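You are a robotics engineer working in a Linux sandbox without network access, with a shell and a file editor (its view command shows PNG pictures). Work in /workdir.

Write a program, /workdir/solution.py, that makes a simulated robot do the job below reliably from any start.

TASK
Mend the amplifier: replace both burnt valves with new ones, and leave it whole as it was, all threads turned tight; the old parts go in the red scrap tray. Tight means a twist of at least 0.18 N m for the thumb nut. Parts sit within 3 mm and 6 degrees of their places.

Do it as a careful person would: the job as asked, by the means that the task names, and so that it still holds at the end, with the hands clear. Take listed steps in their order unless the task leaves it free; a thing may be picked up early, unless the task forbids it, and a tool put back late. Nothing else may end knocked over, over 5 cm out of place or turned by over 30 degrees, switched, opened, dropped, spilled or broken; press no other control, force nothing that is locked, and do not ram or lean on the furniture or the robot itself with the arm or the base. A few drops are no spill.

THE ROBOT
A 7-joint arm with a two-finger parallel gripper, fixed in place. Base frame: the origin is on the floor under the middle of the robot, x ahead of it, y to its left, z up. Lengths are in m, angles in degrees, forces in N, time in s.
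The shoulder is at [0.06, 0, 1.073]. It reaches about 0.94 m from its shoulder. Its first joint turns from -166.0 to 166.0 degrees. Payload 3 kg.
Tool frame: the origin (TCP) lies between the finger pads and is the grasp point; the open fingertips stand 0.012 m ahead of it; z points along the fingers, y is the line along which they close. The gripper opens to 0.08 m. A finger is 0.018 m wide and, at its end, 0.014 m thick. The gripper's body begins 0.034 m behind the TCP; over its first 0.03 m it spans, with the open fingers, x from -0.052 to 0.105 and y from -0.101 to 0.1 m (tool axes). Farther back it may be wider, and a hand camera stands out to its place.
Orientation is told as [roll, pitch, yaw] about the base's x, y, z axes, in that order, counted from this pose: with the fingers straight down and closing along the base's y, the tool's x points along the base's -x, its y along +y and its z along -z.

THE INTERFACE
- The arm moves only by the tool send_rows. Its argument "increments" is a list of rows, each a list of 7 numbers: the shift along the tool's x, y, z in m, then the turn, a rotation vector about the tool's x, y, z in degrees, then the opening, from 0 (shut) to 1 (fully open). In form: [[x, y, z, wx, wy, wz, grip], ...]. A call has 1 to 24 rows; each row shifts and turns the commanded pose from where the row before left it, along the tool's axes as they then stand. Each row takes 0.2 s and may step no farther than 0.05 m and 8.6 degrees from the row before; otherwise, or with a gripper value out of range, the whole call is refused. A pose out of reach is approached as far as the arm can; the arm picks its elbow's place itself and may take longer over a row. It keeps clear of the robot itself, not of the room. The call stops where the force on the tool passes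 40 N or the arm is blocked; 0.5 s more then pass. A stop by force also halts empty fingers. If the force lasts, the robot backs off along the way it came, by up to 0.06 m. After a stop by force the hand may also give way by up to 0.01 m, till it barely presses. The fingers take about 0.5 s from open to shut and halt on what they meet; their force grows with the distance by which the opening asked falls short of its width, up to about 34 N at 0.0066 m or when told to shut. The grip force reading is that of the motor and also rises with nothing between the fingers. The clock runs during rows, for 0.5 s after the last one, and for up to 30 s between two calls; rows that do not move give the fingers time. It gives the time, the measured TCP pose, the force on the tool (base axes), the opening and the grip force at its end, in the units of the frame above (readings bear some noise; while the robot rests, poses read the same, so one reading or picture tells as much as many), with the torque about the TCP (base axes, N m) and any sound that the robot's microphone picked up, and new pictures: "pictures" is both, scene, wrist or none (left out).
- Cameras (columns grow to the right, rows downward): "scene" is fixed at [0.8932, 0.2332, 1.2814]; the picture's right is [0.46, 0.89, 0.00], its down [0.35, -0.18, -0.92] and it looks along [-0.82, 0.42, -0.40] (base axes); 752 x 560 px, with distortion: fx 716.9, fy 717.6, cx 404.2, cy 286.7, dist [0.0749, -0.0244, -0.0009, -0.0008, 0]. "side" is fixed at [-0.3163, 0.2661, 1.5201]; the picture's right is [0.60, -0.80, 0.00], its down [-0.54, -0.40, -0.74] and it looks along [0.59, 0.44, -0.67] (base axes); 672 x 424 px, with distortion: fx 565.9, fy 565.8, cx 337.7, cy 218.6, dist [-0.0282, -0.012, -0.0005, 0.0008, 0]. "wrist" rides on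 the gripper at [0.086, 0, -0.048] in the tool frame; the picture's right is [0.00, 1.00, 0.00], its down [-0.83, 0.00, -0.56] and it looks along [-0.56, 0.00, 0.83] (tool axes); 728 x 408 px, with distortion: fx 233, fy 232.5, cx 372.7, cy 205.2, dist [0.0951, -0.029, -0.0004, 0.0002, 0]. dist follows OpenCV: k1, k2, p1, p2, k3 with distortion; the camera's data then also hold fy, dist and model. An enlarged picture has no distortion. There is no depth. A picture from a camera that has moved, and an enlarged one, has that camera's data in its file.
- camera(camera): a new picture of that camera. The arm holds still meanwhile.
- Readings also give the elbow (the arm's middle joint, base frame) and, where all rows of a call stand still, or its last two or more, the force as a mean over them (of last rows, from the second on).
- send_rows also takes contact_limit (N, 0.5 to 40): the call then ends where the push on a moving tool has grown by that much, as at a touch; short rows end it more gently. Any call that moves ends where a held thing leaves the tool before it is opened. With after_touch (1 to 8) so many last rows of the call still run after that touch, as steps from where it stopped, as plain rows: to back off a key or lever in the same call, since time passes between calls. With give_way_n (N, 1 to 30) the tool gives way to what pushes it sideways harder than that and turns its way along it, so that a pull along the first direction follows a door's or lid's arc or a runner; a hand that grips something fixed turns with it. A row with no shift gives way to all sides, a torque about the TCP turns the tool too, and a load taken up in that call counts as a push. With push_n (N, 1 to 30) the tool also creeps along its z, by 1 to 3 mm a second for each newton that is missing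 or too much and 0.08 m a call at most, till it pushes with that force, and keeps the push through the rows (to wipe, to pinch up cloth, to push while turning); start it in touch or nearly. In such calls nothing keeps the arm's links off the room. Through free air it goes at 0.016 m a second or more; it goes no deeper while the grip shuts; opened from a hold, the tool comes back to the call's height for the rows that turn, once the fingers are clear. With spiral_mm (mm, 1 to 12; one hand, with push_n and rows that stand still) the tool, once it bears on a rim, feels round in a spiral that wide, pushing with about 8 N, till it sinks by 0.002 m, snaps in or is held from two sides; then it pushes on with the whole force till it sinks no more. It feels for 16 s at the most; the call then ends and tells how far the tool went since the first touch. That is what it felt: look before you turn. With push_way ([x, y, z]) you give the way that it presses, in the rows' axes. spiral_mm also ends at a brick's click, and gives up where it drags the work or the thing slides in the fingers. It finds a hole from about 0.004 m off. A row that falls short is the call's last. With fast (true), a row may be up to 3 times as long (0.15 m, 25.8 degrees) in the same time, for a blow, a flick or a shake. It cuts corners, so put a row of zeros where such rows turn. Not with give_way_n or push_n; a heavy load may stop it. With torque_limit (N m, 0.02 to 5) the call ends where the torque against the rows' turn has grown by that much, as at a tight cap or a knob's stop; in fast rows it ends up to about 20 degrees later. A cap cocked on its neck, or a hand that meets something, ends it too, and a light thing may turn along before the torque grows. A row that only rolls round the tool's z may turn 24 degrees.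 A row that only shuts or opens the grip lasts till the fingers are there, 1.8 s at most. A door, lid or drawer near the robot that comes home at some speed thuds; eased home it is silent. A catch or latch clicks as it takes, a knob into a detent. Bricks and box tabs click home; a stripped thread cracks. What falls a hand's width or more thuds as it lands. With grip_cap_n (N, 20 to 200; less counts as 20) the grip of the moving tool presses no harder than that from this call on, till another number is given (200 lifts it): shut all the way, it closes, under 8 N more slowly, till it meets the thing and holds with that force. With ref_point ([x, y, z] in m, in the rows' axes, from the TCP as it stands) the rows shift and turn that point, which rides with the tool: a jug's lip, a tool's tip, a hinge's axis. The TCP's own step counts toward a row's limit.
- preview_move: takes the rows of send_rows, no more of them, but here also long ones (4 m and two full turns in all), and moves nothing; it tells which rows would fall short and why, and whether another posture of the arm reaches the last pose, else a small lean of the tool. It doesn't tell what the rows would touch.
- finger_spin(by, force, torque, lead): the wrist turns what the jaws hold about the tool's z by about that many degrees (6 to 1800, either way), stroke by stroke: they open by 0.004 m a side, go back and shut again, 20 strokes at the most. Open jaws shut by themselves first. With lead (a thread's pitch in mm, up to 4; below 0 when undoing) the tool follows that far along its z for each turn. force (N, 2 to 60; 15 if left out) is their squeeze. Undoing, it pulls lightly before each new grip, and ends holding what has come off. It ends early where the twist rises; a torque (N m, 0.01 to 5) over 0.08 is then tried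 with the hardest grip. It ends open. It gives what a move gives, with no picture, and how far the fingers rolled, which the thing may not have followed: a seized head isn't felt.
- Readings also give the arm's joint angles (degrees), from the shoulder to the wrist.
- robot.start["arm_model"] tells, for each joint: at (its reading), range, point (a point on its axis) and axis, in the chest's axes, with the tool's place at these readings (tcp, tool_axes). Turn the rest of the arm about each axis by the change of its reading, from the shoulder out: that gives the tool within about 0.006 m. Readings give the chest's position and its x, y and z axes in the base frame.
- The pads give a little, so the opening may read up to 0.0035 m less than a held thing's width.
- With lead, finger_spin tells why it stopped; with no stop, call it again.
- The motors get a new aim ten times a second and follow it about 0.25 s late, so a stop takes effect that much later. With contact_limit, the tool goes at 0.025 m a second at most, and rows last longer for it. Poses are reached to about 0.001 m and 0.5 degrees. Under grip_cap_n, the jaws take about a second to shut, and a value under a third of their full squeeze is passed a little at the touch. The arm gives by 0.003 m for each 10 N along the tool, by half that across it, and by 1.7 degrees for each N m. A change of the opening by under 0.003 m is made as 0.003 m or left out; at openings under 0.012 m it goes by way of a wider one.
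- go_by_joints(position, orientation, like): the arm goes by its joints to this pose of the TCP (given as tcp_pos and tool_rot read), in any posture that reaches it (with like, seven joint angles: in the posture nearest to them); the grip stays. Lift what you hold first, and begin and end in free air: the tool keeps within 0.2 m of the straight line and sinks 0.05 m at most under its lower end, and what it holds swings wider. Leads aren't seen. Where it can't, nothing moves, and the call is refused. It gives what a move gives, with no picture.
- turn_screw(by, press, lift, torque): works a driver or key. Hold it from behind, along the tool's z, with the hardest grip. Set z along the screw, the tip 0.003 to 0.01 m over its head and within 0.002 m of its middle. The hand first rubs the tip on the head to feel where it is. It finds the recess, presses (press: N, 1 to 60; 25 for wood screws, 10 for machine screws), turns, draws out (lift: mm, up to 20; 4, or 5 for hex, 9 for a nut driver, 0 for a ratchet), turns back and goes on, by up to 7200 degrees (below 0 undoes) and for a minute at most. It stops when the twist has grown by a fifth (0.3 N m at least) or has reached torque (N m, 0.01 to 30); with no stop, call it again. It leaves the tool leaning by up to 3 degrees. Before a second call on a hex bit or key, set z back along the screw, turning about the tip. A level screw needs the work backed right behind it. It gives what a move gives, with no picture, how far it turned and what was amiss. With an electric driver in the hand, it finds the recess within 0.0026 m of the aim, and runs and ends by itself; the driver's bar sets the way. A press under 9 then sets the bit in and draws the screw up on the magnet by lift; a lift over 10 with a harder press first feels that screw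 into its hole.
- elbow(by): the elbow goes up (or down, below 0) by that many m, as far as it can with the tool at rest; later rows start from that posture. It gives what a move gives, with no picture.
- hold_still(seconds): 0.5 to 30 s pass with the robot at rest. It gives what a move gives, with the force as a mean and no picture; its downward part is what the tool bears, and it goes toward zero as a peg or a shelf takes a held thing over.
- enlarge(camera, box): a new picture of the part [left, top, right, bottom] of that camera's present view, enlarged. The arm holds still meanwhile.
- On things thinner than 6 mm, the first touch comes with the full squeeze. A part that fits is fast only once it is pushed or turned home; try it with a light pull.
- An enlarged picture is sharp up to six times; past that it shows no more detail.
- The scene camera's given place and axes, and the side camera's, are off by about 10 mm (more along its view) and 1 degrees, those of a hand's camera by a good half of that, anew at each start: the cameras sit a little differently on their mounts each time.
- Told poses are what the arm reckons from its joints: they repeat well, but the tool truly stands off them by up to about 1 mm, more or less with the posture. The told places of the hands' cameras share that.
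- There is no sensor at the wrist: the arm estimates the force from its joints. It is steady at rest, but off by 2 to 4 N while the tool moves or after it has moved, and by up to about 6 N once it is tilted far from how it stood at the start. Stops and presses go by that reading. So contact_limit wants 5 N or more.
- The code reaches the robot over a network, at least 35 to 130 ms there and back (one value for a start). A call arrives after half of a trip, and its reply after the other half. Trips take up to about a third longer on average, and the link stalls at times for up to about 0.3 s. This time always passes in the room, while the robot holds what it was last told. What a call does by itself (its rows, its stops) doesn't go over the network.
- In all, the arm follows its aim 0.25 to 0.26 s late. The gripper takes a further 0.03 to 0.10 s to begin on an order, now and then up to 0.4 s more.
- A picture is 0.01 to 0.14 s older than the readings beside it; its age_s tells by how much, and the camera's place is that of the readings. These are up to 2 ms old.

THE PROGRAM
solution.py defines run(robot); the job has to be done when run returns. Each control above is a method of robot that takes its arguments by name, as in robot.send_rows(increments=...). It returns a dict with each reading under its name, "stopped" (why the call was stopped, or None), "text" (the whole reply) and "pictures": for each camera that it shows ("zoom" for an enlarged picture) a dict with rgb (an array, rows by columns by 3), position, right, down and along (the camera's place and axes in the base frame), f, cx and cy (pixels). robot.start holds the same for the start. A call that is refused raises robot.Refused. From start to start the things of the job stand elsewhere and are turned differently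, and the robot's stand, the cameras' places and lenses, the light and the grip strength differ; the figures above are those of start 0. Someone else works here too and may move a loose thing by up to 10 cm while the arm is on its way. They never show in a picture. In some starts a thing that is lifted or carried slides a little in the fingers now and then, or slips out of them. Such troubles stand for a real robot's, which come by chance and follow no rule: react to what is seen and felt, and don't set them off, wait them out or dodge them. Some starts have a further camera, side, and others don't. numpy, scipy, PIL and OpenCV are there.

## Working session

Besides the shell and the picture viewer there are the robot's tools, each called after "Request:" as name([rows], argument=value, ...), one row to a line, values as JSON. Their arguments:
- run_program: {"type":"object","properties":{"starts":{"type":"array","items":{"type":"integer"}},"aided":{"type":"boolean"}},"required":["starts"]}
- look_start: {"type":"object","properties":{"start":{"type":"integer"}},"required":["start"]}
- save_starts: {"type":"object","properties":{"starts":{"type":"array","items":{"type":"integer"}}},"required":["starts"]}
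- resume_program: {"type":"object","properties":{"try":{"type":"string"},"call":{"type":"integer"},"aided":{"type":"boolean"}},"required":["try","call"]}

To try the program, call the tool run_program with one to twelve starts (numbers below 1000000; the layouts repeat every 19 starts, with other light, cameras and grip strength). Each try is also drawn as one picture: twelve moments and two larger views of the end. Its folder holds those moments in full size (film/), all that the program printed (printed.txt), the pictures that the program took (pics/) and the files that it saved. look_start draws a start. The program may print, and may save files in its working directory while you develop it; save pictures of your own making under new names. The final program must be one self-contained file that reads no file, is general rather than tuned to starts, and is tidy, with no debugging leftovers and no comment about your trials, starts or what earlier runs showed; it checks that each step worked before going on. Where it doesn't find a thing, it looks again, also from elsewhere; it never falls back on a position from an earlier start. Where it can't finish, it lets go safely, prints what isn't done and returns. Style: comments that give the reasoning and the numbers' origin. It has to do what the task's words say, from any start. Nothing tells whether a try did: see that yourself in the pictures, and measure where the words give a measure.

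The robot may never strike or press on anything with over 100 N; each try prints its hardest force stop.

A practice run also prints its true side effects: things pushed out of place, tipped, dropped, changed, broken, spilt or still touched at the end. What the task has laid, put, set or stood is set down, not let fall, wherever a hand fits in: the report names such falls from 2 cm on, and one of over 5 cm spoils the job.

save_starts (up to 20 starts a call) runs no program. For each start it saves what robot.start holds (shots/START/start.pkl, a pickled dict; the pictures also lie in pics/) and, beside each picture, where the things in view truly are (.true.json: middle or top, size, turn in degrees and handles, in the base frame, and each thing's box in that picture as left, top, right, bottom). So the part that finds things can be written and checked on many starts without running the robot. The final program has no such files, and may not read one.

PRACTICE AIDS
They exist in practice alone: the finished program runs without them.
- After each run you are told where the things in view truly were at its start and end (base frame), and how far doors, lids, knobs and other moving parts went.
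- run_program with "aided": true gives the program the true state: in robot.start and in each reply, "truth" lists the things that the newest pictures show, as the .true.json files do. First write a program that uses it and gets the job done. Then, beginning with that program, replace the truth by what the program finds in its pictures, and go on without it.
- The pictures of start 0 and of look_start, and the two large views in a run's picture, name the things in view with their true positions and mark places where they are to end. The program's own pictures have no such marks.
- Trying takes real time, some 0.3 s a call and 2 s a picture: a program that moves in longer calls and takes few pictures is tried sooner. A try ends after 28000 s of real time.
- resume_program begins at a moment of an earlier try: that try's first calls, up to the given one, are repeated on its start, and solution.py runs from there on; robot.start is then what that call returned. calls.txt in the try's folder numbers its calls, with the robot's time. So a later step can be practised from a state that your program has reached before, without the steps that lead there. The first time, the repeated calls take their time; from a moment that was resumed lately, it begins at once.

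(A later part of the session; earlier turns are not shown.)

View /workdir/pics/a.png

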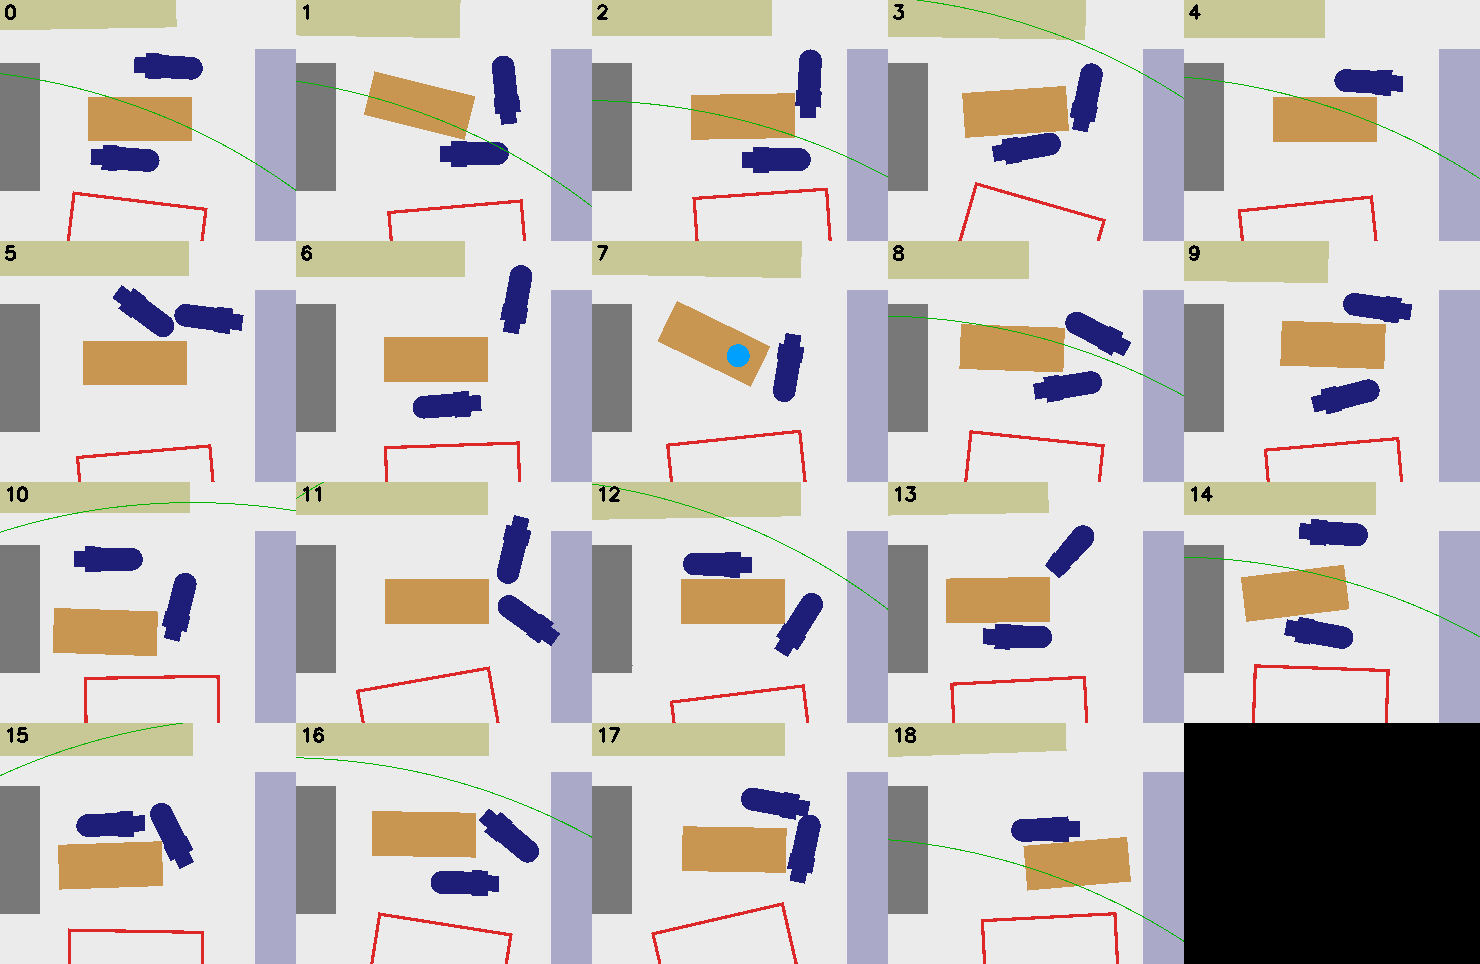

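```bash
cd /workdir/dev; ls -la; wc -l p*.py; cat build.sh; cat p10_geom.py p15_shapes.py
```

```text
total 212
drwxr-xr-x 2 agent agent  4096 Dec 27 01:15 .
drwxr-xr-x 8 agent agent  4096 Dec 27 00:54 ..
-rw-r--r-- 1 agent agent  2948 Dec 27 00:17 base0.py
-rwxr-xr-x 1 agent agent   281 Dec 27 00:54 build.sh
-rw-r--r-- 1 agent agent  1680 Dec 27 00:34 dbg.py
-rw-r--r-- 1 agent agent   811 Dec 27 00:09 e1.py
-rw-r--r-- 1 agent agent   705 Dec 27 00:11 e2.py
-rw-r--r-- 1 agent agent   580 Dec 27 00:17 e3.py
-rw-r--r-- 1 agent agent  1459 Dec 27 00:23 e4.py
-rw-r--r-- 1 agent agent   778 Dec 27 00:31 e5.py
-rw-r--r-- 1 agent agent  1710 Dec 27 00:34 e6.py
-rw-r--r-- 1 agent agent  1259 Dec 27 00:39 e7.py
-rw-r--r-- 1 agent agent  1463 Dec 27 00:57 e8.py
-rw-r--r-- 1 agent agent 22495 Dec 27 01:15 layouts.pkl
-rw-r--r-- 1 agent agent  4260 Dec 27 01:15 lib.py
-rw-r--r-- 1 agent agent   545 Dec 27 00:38 logpics.py
-rw-r--r-- 1 agent agent  1604 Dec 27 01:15 mk19.py
-rw-r--r-- 1 agent agent  2113 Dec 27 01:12 p10_geom.py
-rw-r--r-- 1 agent agent  2654 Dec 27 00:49 p15_shapes.py
-rw-r--r-- 1 agent agent  6868 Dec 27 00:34 p20_arm.py
-rw-r--r-- 1 agent agent  2228 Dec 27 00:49 p25_hand.py
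-rw-r--r-- 1 agent agent 14360 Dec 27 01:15 p30_vision.py
-rw-r--r-- 1 agent agent 13805 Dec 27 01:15 p40_things.py
-rw-r--r-- 1 agent agent  8395 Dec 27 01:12 p50_motion.py
-rw-r--r-- 1 agent agent   739 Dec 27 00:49 t1.py
-rw-r--r-- 1 agent agent   896 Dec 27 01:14 t10.py
-rw-r--r-- 1 agent agent  1432 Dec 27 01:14 t11.py
-rw-r--r-- 1 agent agent   160 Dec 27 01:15 t12.py
-rw-r--r-- 1 agent agent   860 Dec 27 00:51 t2.py
-rw-r--r-- 1 agent agent   359 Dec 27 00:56 t3.py
-rw-r--r-- 1 agent agent   762 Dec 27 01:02 t4.py
-rw-r--r-- 1 agent agent   563 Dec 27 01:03 t5.py
-rw-r--r-- 1 agent agent  1438 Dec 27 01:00 t6.py
-rw-r--r-- 1 agent agent  1867 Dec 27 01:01 t7.py
-rw-r--r-- 1 agent agent  1933 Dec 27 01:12 t8.py
-rw-r--r-- 1 agent agent   885 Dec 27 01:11 t9.py
-rw-r--r-- 1 agent agent  2755 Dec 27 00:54 tape.py
-rw-r--r-- 1 agent agent  2123 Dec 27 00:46 util.py
   80 p10_geom.py
   76 p15_shapes.py
  141 p20_arm.py
   41 p25_hand.py
  265 p30_vision.py
  287 p40_things.py
  150 p50_motion.py
 1040 total
#!/bin/bash
# build.sh MAIN [run call]: development build
cd /workdir/dev
cat p[0-8][0-9]_*.py $1 tape.py > ../solution.py
if [ -n "$2" ]; then echo "RESUME=('$(basename $(ls -d ../runs/$2*))',$3)" >> ../solution.py; fi
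python3 -m py_compile ../solution.py && wc -l ../solution.py
import copy

import cv2
import numpy as np
from scipy import ndimage
from scipy.spatial.transform import Rotation

UP = np.array([0.0, 0.0, 1.0])
FINGERS_DOWN = np.diag([-1.0, 1.0, -1.0])      # the tool's axes at roll = pitch = yaw = 0


class GiveUp(Exception):
    """A step failed for good; the message says what was wrong."""


# ---------------------------------------------------------------------------------------------
# Geometry. Lengths are in m, angles in degrees. A pose is a pair (position, rotation matrix).
# ---------------------------------------------------------------------------------------------

def unit(v):
    v = np.asarray(v, float)
    return v / np.maximum(np.linalg.norm(v, axis=-1, keepdims=True), 1e-12)


def turn(axis, angle):
    return Rotation.from_rotvec(np.multiply.outer(angle, unit(axis)), degrees=True).as_matrix()


def rot_x(angle):
    return turn([1, 0, 0], angle)


def rot_y(angle):
    return turn([0, 1, 0], angle)


def rot_z(angle):
    return turn(UP, angle)


def rotvec(R):
    return Rotation.from_matrix(R).as_rotvec(degrees=True)


def from_rotvec(w):
    return Rotation.from_rotvec(w, degrees=True).as_matrix()


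def wrap(angle, centre=0.0):
    return (angle - centre + 180.0) % 360.0 - 180.0 + centre


def heading(v):
    return np.degrees(np.arctan2(v[..., 1], v[..., 0]))


def direction(yaw, pitch=0.0):
    yaw, pitch = np.radians(yaw), np.radians(pitch)
    return np.array([np.cos(yaw) * np.cos(pitch), np.sin(yaw) * np.cos(pitch), np.sin(pitch)])


def angle_between(a, b):
    return np.degrees(np.arccos(np.clip(np.sum(unit(a) * unit(b), -1), -1, 1)))


def swing(a, b):
    """The smallest rotation that takes the direction a to b."""
    return turn(np.cross(a, b), angle_between(a, b))


def down(yaw):
    """The tool pointing straight down; its camera sits on the side opposite to the yaw."""
    return rot_z(yaw) @ FINGERS_DOWN


def lean_and_twist(R):
    """Split a tool rotation into a lean from straight down (rotation vector) and a yaw."""
    lean = swing(-UP, R[:, 2])
    return rotvec(lean), heading(-(lean.T @ R)[:, 0])


def place(pose, points):
    """Points given in a pose's own frame, in the frame that the pose is given in."""
    return pose[0] + np.asarray(points, float) @ pose[1].T


def local(pose, points):
    return (np.asarray(points, float) - pose[0]) @ pose[1]


def chain(a, b):
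    return place(a, b[0]), a[1] @ b[1]


def inverse(pose):
    return -pose[0] @ pose[1], pose[1].T


def ring(radius, z, x=0.0, y=0.0, count=48):
    a = np.linspace(0, 2 * np.pi, count, endpoint=False)
    return np.stack([x + radius * np.cos(a), y + radius * np.sin(a), np.full(count, z)], 1)


def rounded_rectangle(half_x, half_y, radius, z):
    corner = ring(radius, z, count=24)
    return np.vstack([np.roll(corner, -6 * k, 0)[:7] + [sx * (half_x - radius), sy * (half_y - radius), 0]
                      for k, (sx, sy) in enumerate([(1, 1), (-1, 1), (-1, -1), (1, -1)])])


def subdivide(loop, spacing):
    """Evenly spaced points round a closed loop."""
    closed = np.vstack([loop, loop[:1]])
    along = np.concatenate([[0], np.cumsum(np.linalg.norm(np.diff(closed, axis=0), axis=1))])
    at = np.linspace(0, along[-1], max(8, int(along[-1] / spacing)), endpoint=False)
    return np.stack([np.interp(at, along, closed[:, k]) for k in range(3)], 1)


def silhouette(points, eye):
    """The loop that bounds a convex body, given by points of its surface, as seen from eye."""
    seen = (points - eye) @ swing(UP, points.mean(0) - eye)
    flat = (seen[:, :2] / seen[:, 2:]).astype(np.float32)
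    return points[cv2.convexHull(1000 * flat, returnPoints=False)[:, 0]]


# Solids are functions that give the signed distance of points (base frame) from them.

def overshoot(excess):
    return np.linalg.norm(np.maximum(excess, 0), axis=-1) + np.minimum(excess.max(-1), 0)


def box(pose, low, high):
    middle, half = np.add(high, low) / 2, np.subtract(high, low) / 2
    return lambda points: overshoot(np.abs(local(pose, points) - middle) - half)


def cylinder(pose, radius, low, high, x=0.0, y=0.0):
    def distance(points):
        p = local(pose, points) - [x, y, (low + high) / 2]
        return overshoot(np.stack([np.hypot(p[..., 0], p[..., 1]) - radius,
                                   np.abs(p[..., 2]) - (high - low) / 2], -1))
    return distance


def capsule(pose, radius, low, high):
    def distance(points):
        p = local(pose, points)
        return np.linalg.norm(p - np.clip(p, [0, 0, low], [0, 0, high]), axis=-1) - radius
    return distance


def nearest(solids, points):
    distance = np.full(np.shape(points)[:-1], np.inf)
    for solid in solids:
        distance = np.minimum(distance, solid(points))
    return distance
```

```bash
cd /workdir/dev; cat p20_arm.py p25_hand.py p50_motion.py
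```

```text
# ---------------------------------------------------------------------------------------------
# The arm: kinematics from the robot's own model, and straight moves made of rows.
# ---------------------------------------------------------------------------------------------

class Kinematics:
    def __init__(self, start):
        model = start["arm_model"]
        chest, axes = np.array(start["chest position"]), np.array(start["chest axes"]).T
        self.at = np.array(model["at"], float)
        self.low, self.high = np.array(model["range"], float).T
        self.points = chest + np.array(model["point"]) @ axes.T
        self.axes = unit(np.array(model["axis"]) @ axes.T)
        self.tcp = chest + axes @ model["tcp"]
        self.tool = Rotation.from_matrix(axes @ np.array(model["tool_axes"]).T).as_matrix()
        self.shoulder = self.points[0]

    def forward(self, q):
        """Tool poses, and each joint's point and axis, for many sets of joint angles."""
        R, t = np.tile(np.eye(3), (len(q), 1, 1)), np.zeros((len(q), 3))
        points, axes = [], []
        for j in range(7):
            points.append(R @ self.points[j] + t)
            axes.append(R @ self.axes[j])
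            R = R @ turn(self.axes[j], q[:, j] - self.at[j])
            t = points[-1] - R @ self.points[j]
        return R @ self.tcp + t, R @ self.tool, np.stack(points, 1), np.stack(axes, 1)

    def azimuth(self, p):
        return heading(p - self.shoulder)

    def natural(self, p, R):
        """The elbow-up posture to start a search from. Joint 7 undoes the yaw against the reach."""
        azimuth = self.azimuth(p - 0.2 * R[:, 2])
        middle = (self.low[6] + self.high[6]) / 2
        twist = wrap(azimuth - lean_and_twist(R)[1], middle)
        return np.array([azimuth, 25.0, 0.0, 100.0, 0.0, 55.0, twist])

    def solve(self, p, R):
        """Joint angles for many poses, and which of the poses are reached with some reserve."""
        p, R = np.reshape(p, (-1, 3)), np.reshape(R, (-1, 3, 3))
        rest = np.array([self.natural(*pose) for pose in zip(p, R)])
        low, high = self.low + 8.0, self.high - 8.0
        low[3] = ELBOW_STRAIGHTEST
        q = np.clip(rest, low, high)
        for step in range(40):
            tcp, tool, points, axes = self.forward(q)
            error = np.hstack([p - tcp, 0.2 * np.radians(rotvec(R @ tool.transpose(0, 2, 1)))])
            J = np.concatenate([np.cross(axes, tcp[:, None] - points), 0.2 * axes], 2)
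            JT = J.transpose(0, 2, 1)
            inverse = J @ np.linalg.inv(JT @ J + 1e-4 * np.eye(6))
            # Early on, the spare freedom is used to keep the elbow up (joint 3 near zero).
            wish = np.radians(rest - q) * [0, 0, 0.3 * (step < 20), 0, 0, 0, 0]
            move = wish + np.einsum("nij,nj->ni", inverse,
                                    error - np.einsum("nij,nj->ni", JT, wish))
            move *= np.minimum(1.0, 0.35 / np.abs(move).max(1, keepdims=True).clip(1e-9))
            q = np.clip(q + np.degrees(move), low, high)
        return q, np.linalg.norm(error, axis=1) < 0.001


ELBOW_STRAIGHTEST = 38.0    # the arm is stretched out at 27 degrees; this leaves it about 3 mm
FULL_OPENING = 0.08


class Arm:
    def __init__(self, robot):
        self.robot = robot
        self.kin = Kinematics(robot.start)
        self.asked_opening = min(robot.start["opening"], FULL_OPENING)
        self.note(robot.start)

    def note(self, reply):
        self.reply = reply
        self.p = np.array(reply["tcp_pos"], float)
        self.R = Rotation.from_euler("xyz", reply["tool_rot"], degrees=True).as_matrix() @ FINGERS_DOWN
        self.q = np.array(reply["joint angles"], float)
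        self.force = np.array(reply["wrist_force"], float)
        self.opening = reply["opening"]
        return reply

    def send(self, steps, **options):
        """Send rows of six numbers, with the present grip. Returns why they stopped, if they did."""
        rows = [[*map(float, step), self.asked_opening / FULL_OPENING] for step in steps]
        for first in range(0, len(rows), 24):
            reply = self.note(self.robot.send_rows(increments=rows[first:first + 24], **options))
            if reply["stopped"]:
                return reply["stopped"]
            if "out of reach" in reply["text"]:
                return "out of reach"
        return None

    def set_opening(self, opening, **options):
        self.asked_opening = float(np.clip(opening, 0.0, FULL_OPENING))
        return self.send([np.zeros(6)], **options)

    def twist_now(self):
        """The tool's yaw, unwrapped the way that joint 7 is wound."""
        return wrap(lean_and_twist(self.R)[1], self.kin.azimuth(self.p) - self.q[6])

    def path(self, poses, step=0.035, angle=7.5, start=None):
        """Close poses along straight legs. The wrist turns the way that avoids its end stop."""
        p0, R0 = start or (self.p, self.R)
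        lean0, twist0 = lean_and_twist(R0)
        twist0 = self.twist_now() if start is None else wrap(twist0, self.twist_middle(p0))
        out = []
        for p1, R1 in poses:
            lean1, twist1 = lean_and_twist(R1)
            near = abs(wrap(twist1 - twist0)) < 5.0
            twist1 = wrap(twist1, twist0 if near else self.twist_middle(p1))
            sweep = np.linalg.norm(lean1 - lean0) + abs(twist1 - twist0)
            count = int(max(1, np.ceil(np.linalg.norm(p1 - p0) / step), np.ceil(sweep / angle)))
            for s in np.arange(1, count + 1) / count:
                lean, twist = lean0 + s * (lean1 - lean0), twist0 + s * (twist1 - twist0)
                out.append((p0 + s * (p1 - p0), from_rotvec(lean) @ down(twist)))
            p0, lean0, twist0 = p1, lean1, twist1
        return out

    def twist_middle(self, p):
        return self.kin.azimuth(p) - (self.kin.low[6] + self.kin.high[6]) / 2

    def steps(self, path):
        poses = [(self.p, self.R)] + path
        return [np.concatenate([R0.T @ (p1 - p0), rotvec(R0.T @ R1)])
                for (p0, R0), (p1, R1) in zip(poses, poses[1:])]

    def move(self, p, R=None, step=0.035, **options):
        goal = (np.asarray(p, float), self.R if R is None else R)
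        return self.send(self.steps(self.path([goal], step)), **options)

    def settle(self, p, R):
        """Trim away the millimetre or so that joint friction leaves after a move."""
        for _ in range(3):
            if np.linalg.norm(p - self.p) < 0.0004 and np.linalg.norm(rotvec(self.R.T @ R)) < 0.3:
                break
            self.move(p, R)

    def shift(self, by, step=0.002, **options):
        """Shift the commanded pose (base axes). Unlike move, this keeps up a push or a pull."""
        count = int(max(1, np.ceil(np.linalg.norm(by) / step - 1e-6)))
        return self.send([np.concatenate([self.R.T @ by / count, np.zeros(3)])] * count, **options)


# ---------------------------------------------------------------------------------------------
# The hand's shape in the tool frame: the data sheet's figures, the rest measured in side views.
# ---------------------------------------------------------------------------------------------

FINGERTIP = 0.012                       # ahead of the TCP
PAD_HALF_WIDTH, PAD_THICKNESS = 0.009, 0.0145
WRIST_CAMERA = np.array([0.086, 0.0, -0.048])


def skin(sections, spacing):
    """Points on a body given by its rectangular sections (z, x low, x high, y low, y high)."""
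    sections = np.array(sections, float)
    levels = np.concatenate([np.linspace(a, b, int(np.ceil(np.abs(b - a)[0] / spacing)) + 1)
                             for a, b in zip(sections, sections[1:])])
    points = []
    for k, (z, x0, x1, y0, y1) in enumerate(levels):
        xs, ys = (np.linspace(a, b, int(np.ceil((b - a) / spacing)) + 1) for a, b in ((x0, x1), (y0, y1)))
        points += [(x, y, z) for x in xs for y in ys if k == 0 or x in (x0, x1) or y in (y0, y1)]
    return np.unique(np.round(points, 5), axis=0)


FINGER = np.vstack([
    skin([(FINGERTIP, -0.009, 0.009, 0, PAD_THICKNESS), (-0.006, -0.009, 0.009, 0, 0.015)], 0.005),
    skin([(-0.006, -0.009, 0.009, 0, 0.015), (-0.024, -0.0105, 0.0105, 0.007, 0.0265),
          (-0.034, -0.0105, 0.0105, 0.012, 0.0265)], 0.011)])
HAND_BODY = np.vstack([
    skin([(-0.034, -0.019, 0.019, -0.101, 0.101), (-0.045, -0.023, 0.023, -0.104, 0.104)], 0.012),
    skin([(-0.045, -0.023, 0.023, -0.104, 0.104), (-0.125, -0.030, 0.030, -0.104, 0.104)], 0.027),
    skin([(-0.045, -0.053, -0.029, -0.018, 0.018), (-0.086, -0.053, -0.029, -0.018, 0.018)], 0.012),
    skin([(-0.047, 0.084, 0.097, -0.016, 0.016), (-0.072, 0.072, 0.114, -0.016, 0.016),     # camera
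          (-0.088, 0.045, 0.100, -0.016, 0.016), (-0.102, 0.02, 0.05, -0.008, 0.008)], 0.012),
    *[ring(0.048, z, count=16) for z in (-0.100, -0.125, -0.150, -0.175)],                  # flange
    *[ring(0.028, z, 0.0, y, 8) for z in (-0.120, -0.150) for y in (-0.072, 0.072)]])       # its lugs
LINK_RADIUS = 0.062


def finger_points(opening):
    one = FINGER + [0, opening / 2, 0]
    return np.stack([one, one * [1, -1, 1]])


# ---------------------------------------------------------------------------------------------
# Getting about: a model of the bench that every move and every viewpoint is checked against.
# ---------------------------------------------------------------------------------------------

class Scene:
    """Where things are. A thing's name is its kind, with a number if there are several."""

    def __init__(self):
        self.bench = BENCH_GUESS
        self.poses = {}
        self.clutter = []       # solids for whatever else stands on the bench

    def solids(self, *without):
        solids = [lambda points: points[..., 2] - self.bench] if "bench" not in without else []
        for name, pose in self.poses.items():
            if name not in without:
                solids += SOLIDS[kind(name)](pose)
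        return solids + (self.clutter if "clutter" not in without else [])


class Mover(Arm):
    def __init__(self, robot):
        super().__init__(robot)
        self.scene = Scene()
        self.camera = chain(inverse((self.p, self.R)), View(robot.start["pictures"]["wrist"]).told)
        self.mount = np.zeros(6)
        self.held = None        # name of the thing in the hand
        self.in_hand = None     # and its pose in the tool frame

    def gaps(self, p, R, points, solids):
        """For each of many tool poses, the least distance of the tool's points from the solids."""
        return nearest(solids, p[:, None] + points @ R.transpose(0, 2, 1)).min(1)

    def body_gaps(self, p, R, solids):
        """The same for the hand's body and the arm's links; minus infinity where it is out of reach."""
        q, reached = self.kin.solve(p, R)
        joints = self.kin.forward(q)[2]
        links = np.concatenate([np.linspace(joints[:, 3], joints[:, 5], 8, axis=1),
                                np.linspace(joints[:, 5], joints[:, 6], 3, axis=1)], 1)
        gaps = np.minimum(nearest(solids, links).min(1) - LINK_RADIUS, self.gaps(p, R, HAND_BODY, solids))
        return np.where(reached, gaps, -np.inf)

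    def tips(self):
        """Points of the fingers and of what they hold."""
        points = finger_points(self.opening).reshape(-1, 3)
        return np.vstack([points, place(self.in_hand, SKINS[kind(self.held)])]) if self.held else points

    def clearances(self, poses):
        p, R = (np.array(column) for column in zip(*poses))
        solids = self.scene.solids()
        return np.minimum(self.gaps(p, R, self.tips(), solids), self.body_gaps(p, R, solids))

    def route(self, p, R):
        """A free path to a pose, or None. Low ways come first: what slips then has less far to fall."""
        start, goal = (self.p, self.R), (p, R)
        first, last = self.clearances([start, goal])
        first = max(first, -0.002)
        inward = unit((self.kin.shoulder - (self.p + p) / 2) * [1, 1, 0])
        ways = [[goal]]
        for pull_in in (0.0, 0.06, 0.15):
            for height in self.scene.bench + np.array([0.06, 0.09, 0.13, 0.18, 0.23, 0.28, 0.34]):
                rise, fall = ((q + max(0, height - q[2]) * UP, turned) for q, turned in (start, goal))
                ways.append([rise, fall, goal] if not pull_in else
                            [rise, (rise[0] + pull_in * inward, self.R), (fall[0] + pull_in * inward, R), fall, goal])
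        for way in ways:
            path = self.path(way, step=0.012, angle=6.0)
            points = np.array([pose[0] for pose in path])
            # The arm cuts corners, so 15 mm are kept, except near ends that are closer by design.
            needed = np.minimum(0.015, np.minimum(first + 0.1 * np.linalg.norm(points - self.p, axis=1),
                                                  last + 0.1 * np.linalg.norm(points - p, axis=1)) - 0.002)
            free = self.clearances(path)
            # The arm may be standing closer to a joint's stop than new poses are allowed to.
            leaving = np.cumsum(np.isfinite(free)) == 0
            if np.all((free > needed) | (leaving & (np.arange(len(path)) < 6))) and np.isfinite(free[-1]):
                return way
        return None

    def travel(self, p, R):
        way = self.route(p, R)
        if way is None:
            raise GiveUp("there is no free way for the arm")
        return self.follow(way)

    def follow(self, way):
        return self.send(self.steps(self.path(way, step=0.025 if self.held else 0.04)))

    def picture(self, target=None, radius=0.0):
        """The hand camera's view; with a target, enlarged to that radius round it."""
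        fingers = place((self.p, self.R), finger_points(self.opening))
        blockers = list(fingers) + ([place((self.p, self.R), place(self.in_hand, SKINS[kind(self.held)]))]
                                    if self.held else [])
        if target is None:
            return View(self.robot.camera(camera="wrist")["pictures"]["wrist"], self.mount).without(blockers, 0.003)
        lens = self.lens_at(self.p, self.R)
        around_it = target + radius * np.vstack([np.eye(3), -np.eye(3)]) @ lens.pose()[1].T
        pixels = lens.project(around_it)
        size = np.array(lens.rgb.shape[1::-1])
        half = size / 2 * np.clip((np.ptp(pixels, axis=0) / size).max(), 1 / 6, 1)   # sharp up to 6 times
        middle = np.clip((pixels.min(0) + pixels.max(0)) / 2, half, size - half)
        reply = self.robot.enlarge(camera="wrist", box=[int(v) for v in (*(middle - half), *(middle + half))])
        return View(reply["pictures"]["zoom"], self.mount).without(blockers, 0.003)

    def lens_at(self, p, R):
        """The hand camera as it would stand at a tool pose."""
        view = View(self.robot.start["pictures"]["wrist"], self.mount)
        view.told = chain((p, R), self.camera)
        return view

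    def viewpoint(self, target, radius, distance, azimuth, elevation, yaw=None, lean=(0.0, 0.0, 0.0)):
        """A way to a pose that shows the target from about that side, or None.

        All figures are wishes; reach, obstacles and the picture's borders overrule them.
        """
        wish = direction(azimuth, elevation)
        ways = unit([wish + [x, y, 0] for x in np.arange(-3, 4) * 0.2 for y in np.arange(-3, 4) * 0.2])
        eyes = np.concatenate([target + ways * distance * k for k in (1.0, 1.25, 1.6)])
        eye_cost = np.concatenate([angle_between(ways, wish) / 10 + k for k in (0, 1.5, 4)])
        solids = self.scene.solids()
        sight = np.linspace(target + radius * unit(eyes - target), eyes, 25, axis=1)
        eye_cost[nearest(solids, sight).min(1) < 0] += 20
        outward = np.cross(-UP, unit((target - self.kin.shoulder) * [1, 1, 0]))
        leans = [(np.add(lean, k * outward), abs(k) / 12) for k in (0, 15, 30, 45, -15)]
        yaws = np.arange(0, 360, 15.0)
        wished_yaw = self.twist_now() if yaw is None else wrap(yaw, self.twist_middle(target))
        yaw_cost = np.abs(wrap(yaws, self.twist_middle(target)) - wished_yaw) / (90 if yaw is None else 15)
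        R = np.array([from_rotvec(w) @ down(a) for w, _ in leans for a in yaws])
        cost = eye_cost[:, None] + np.concatenate([yaw_cost + c for _, c in leans])
        seen = np.einsum("ei,rij->erj", target - eyes, R @ self.camera[1])
        # The target belongs between the picture's top and the fingers, 40 and 22 degrees off its middle.
        spread = np.degrees(np.arctan(radius / np.linalg.norm(target - eyes, axis=1)))[:, None]
        row, column = (np.degrees(np.arctan2(seen[..., k], seen[..., 2])) for k in (1, 0))
        lowest = -12 if self.held else 22
        cost += (np.maximum(0, spread - 40 - row) + np.maximum(0, row + spread - lowest)) / 2 + (column / 25) ** 2
        order = np.argsort(cost, axis=None)[:1500]
        for batch in np.split(order, 30):
            e, r = np.unravel_index(batch, cost.shape)
            poses = list(zip(eyes[e] - R[r] @ self.camera[0], R[r]))
            for k in np.flatnonzero(self.clearances(poses) > 0.02)[:3]:
                way = self.route(*poses[k])
                if way:
                    return way
        return None

    def look(self, target, radius, distance=0.2, azimuth=0.0, elevation=90.0, **wishes):
        way = self.viewpoint(target, radius, distance, azimuth, elevation, **wishes)
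        if way is None:
            raise GiveUp("no place to look from is within reach")
        self.follow(way)
        return self.picture(target, radius)
```

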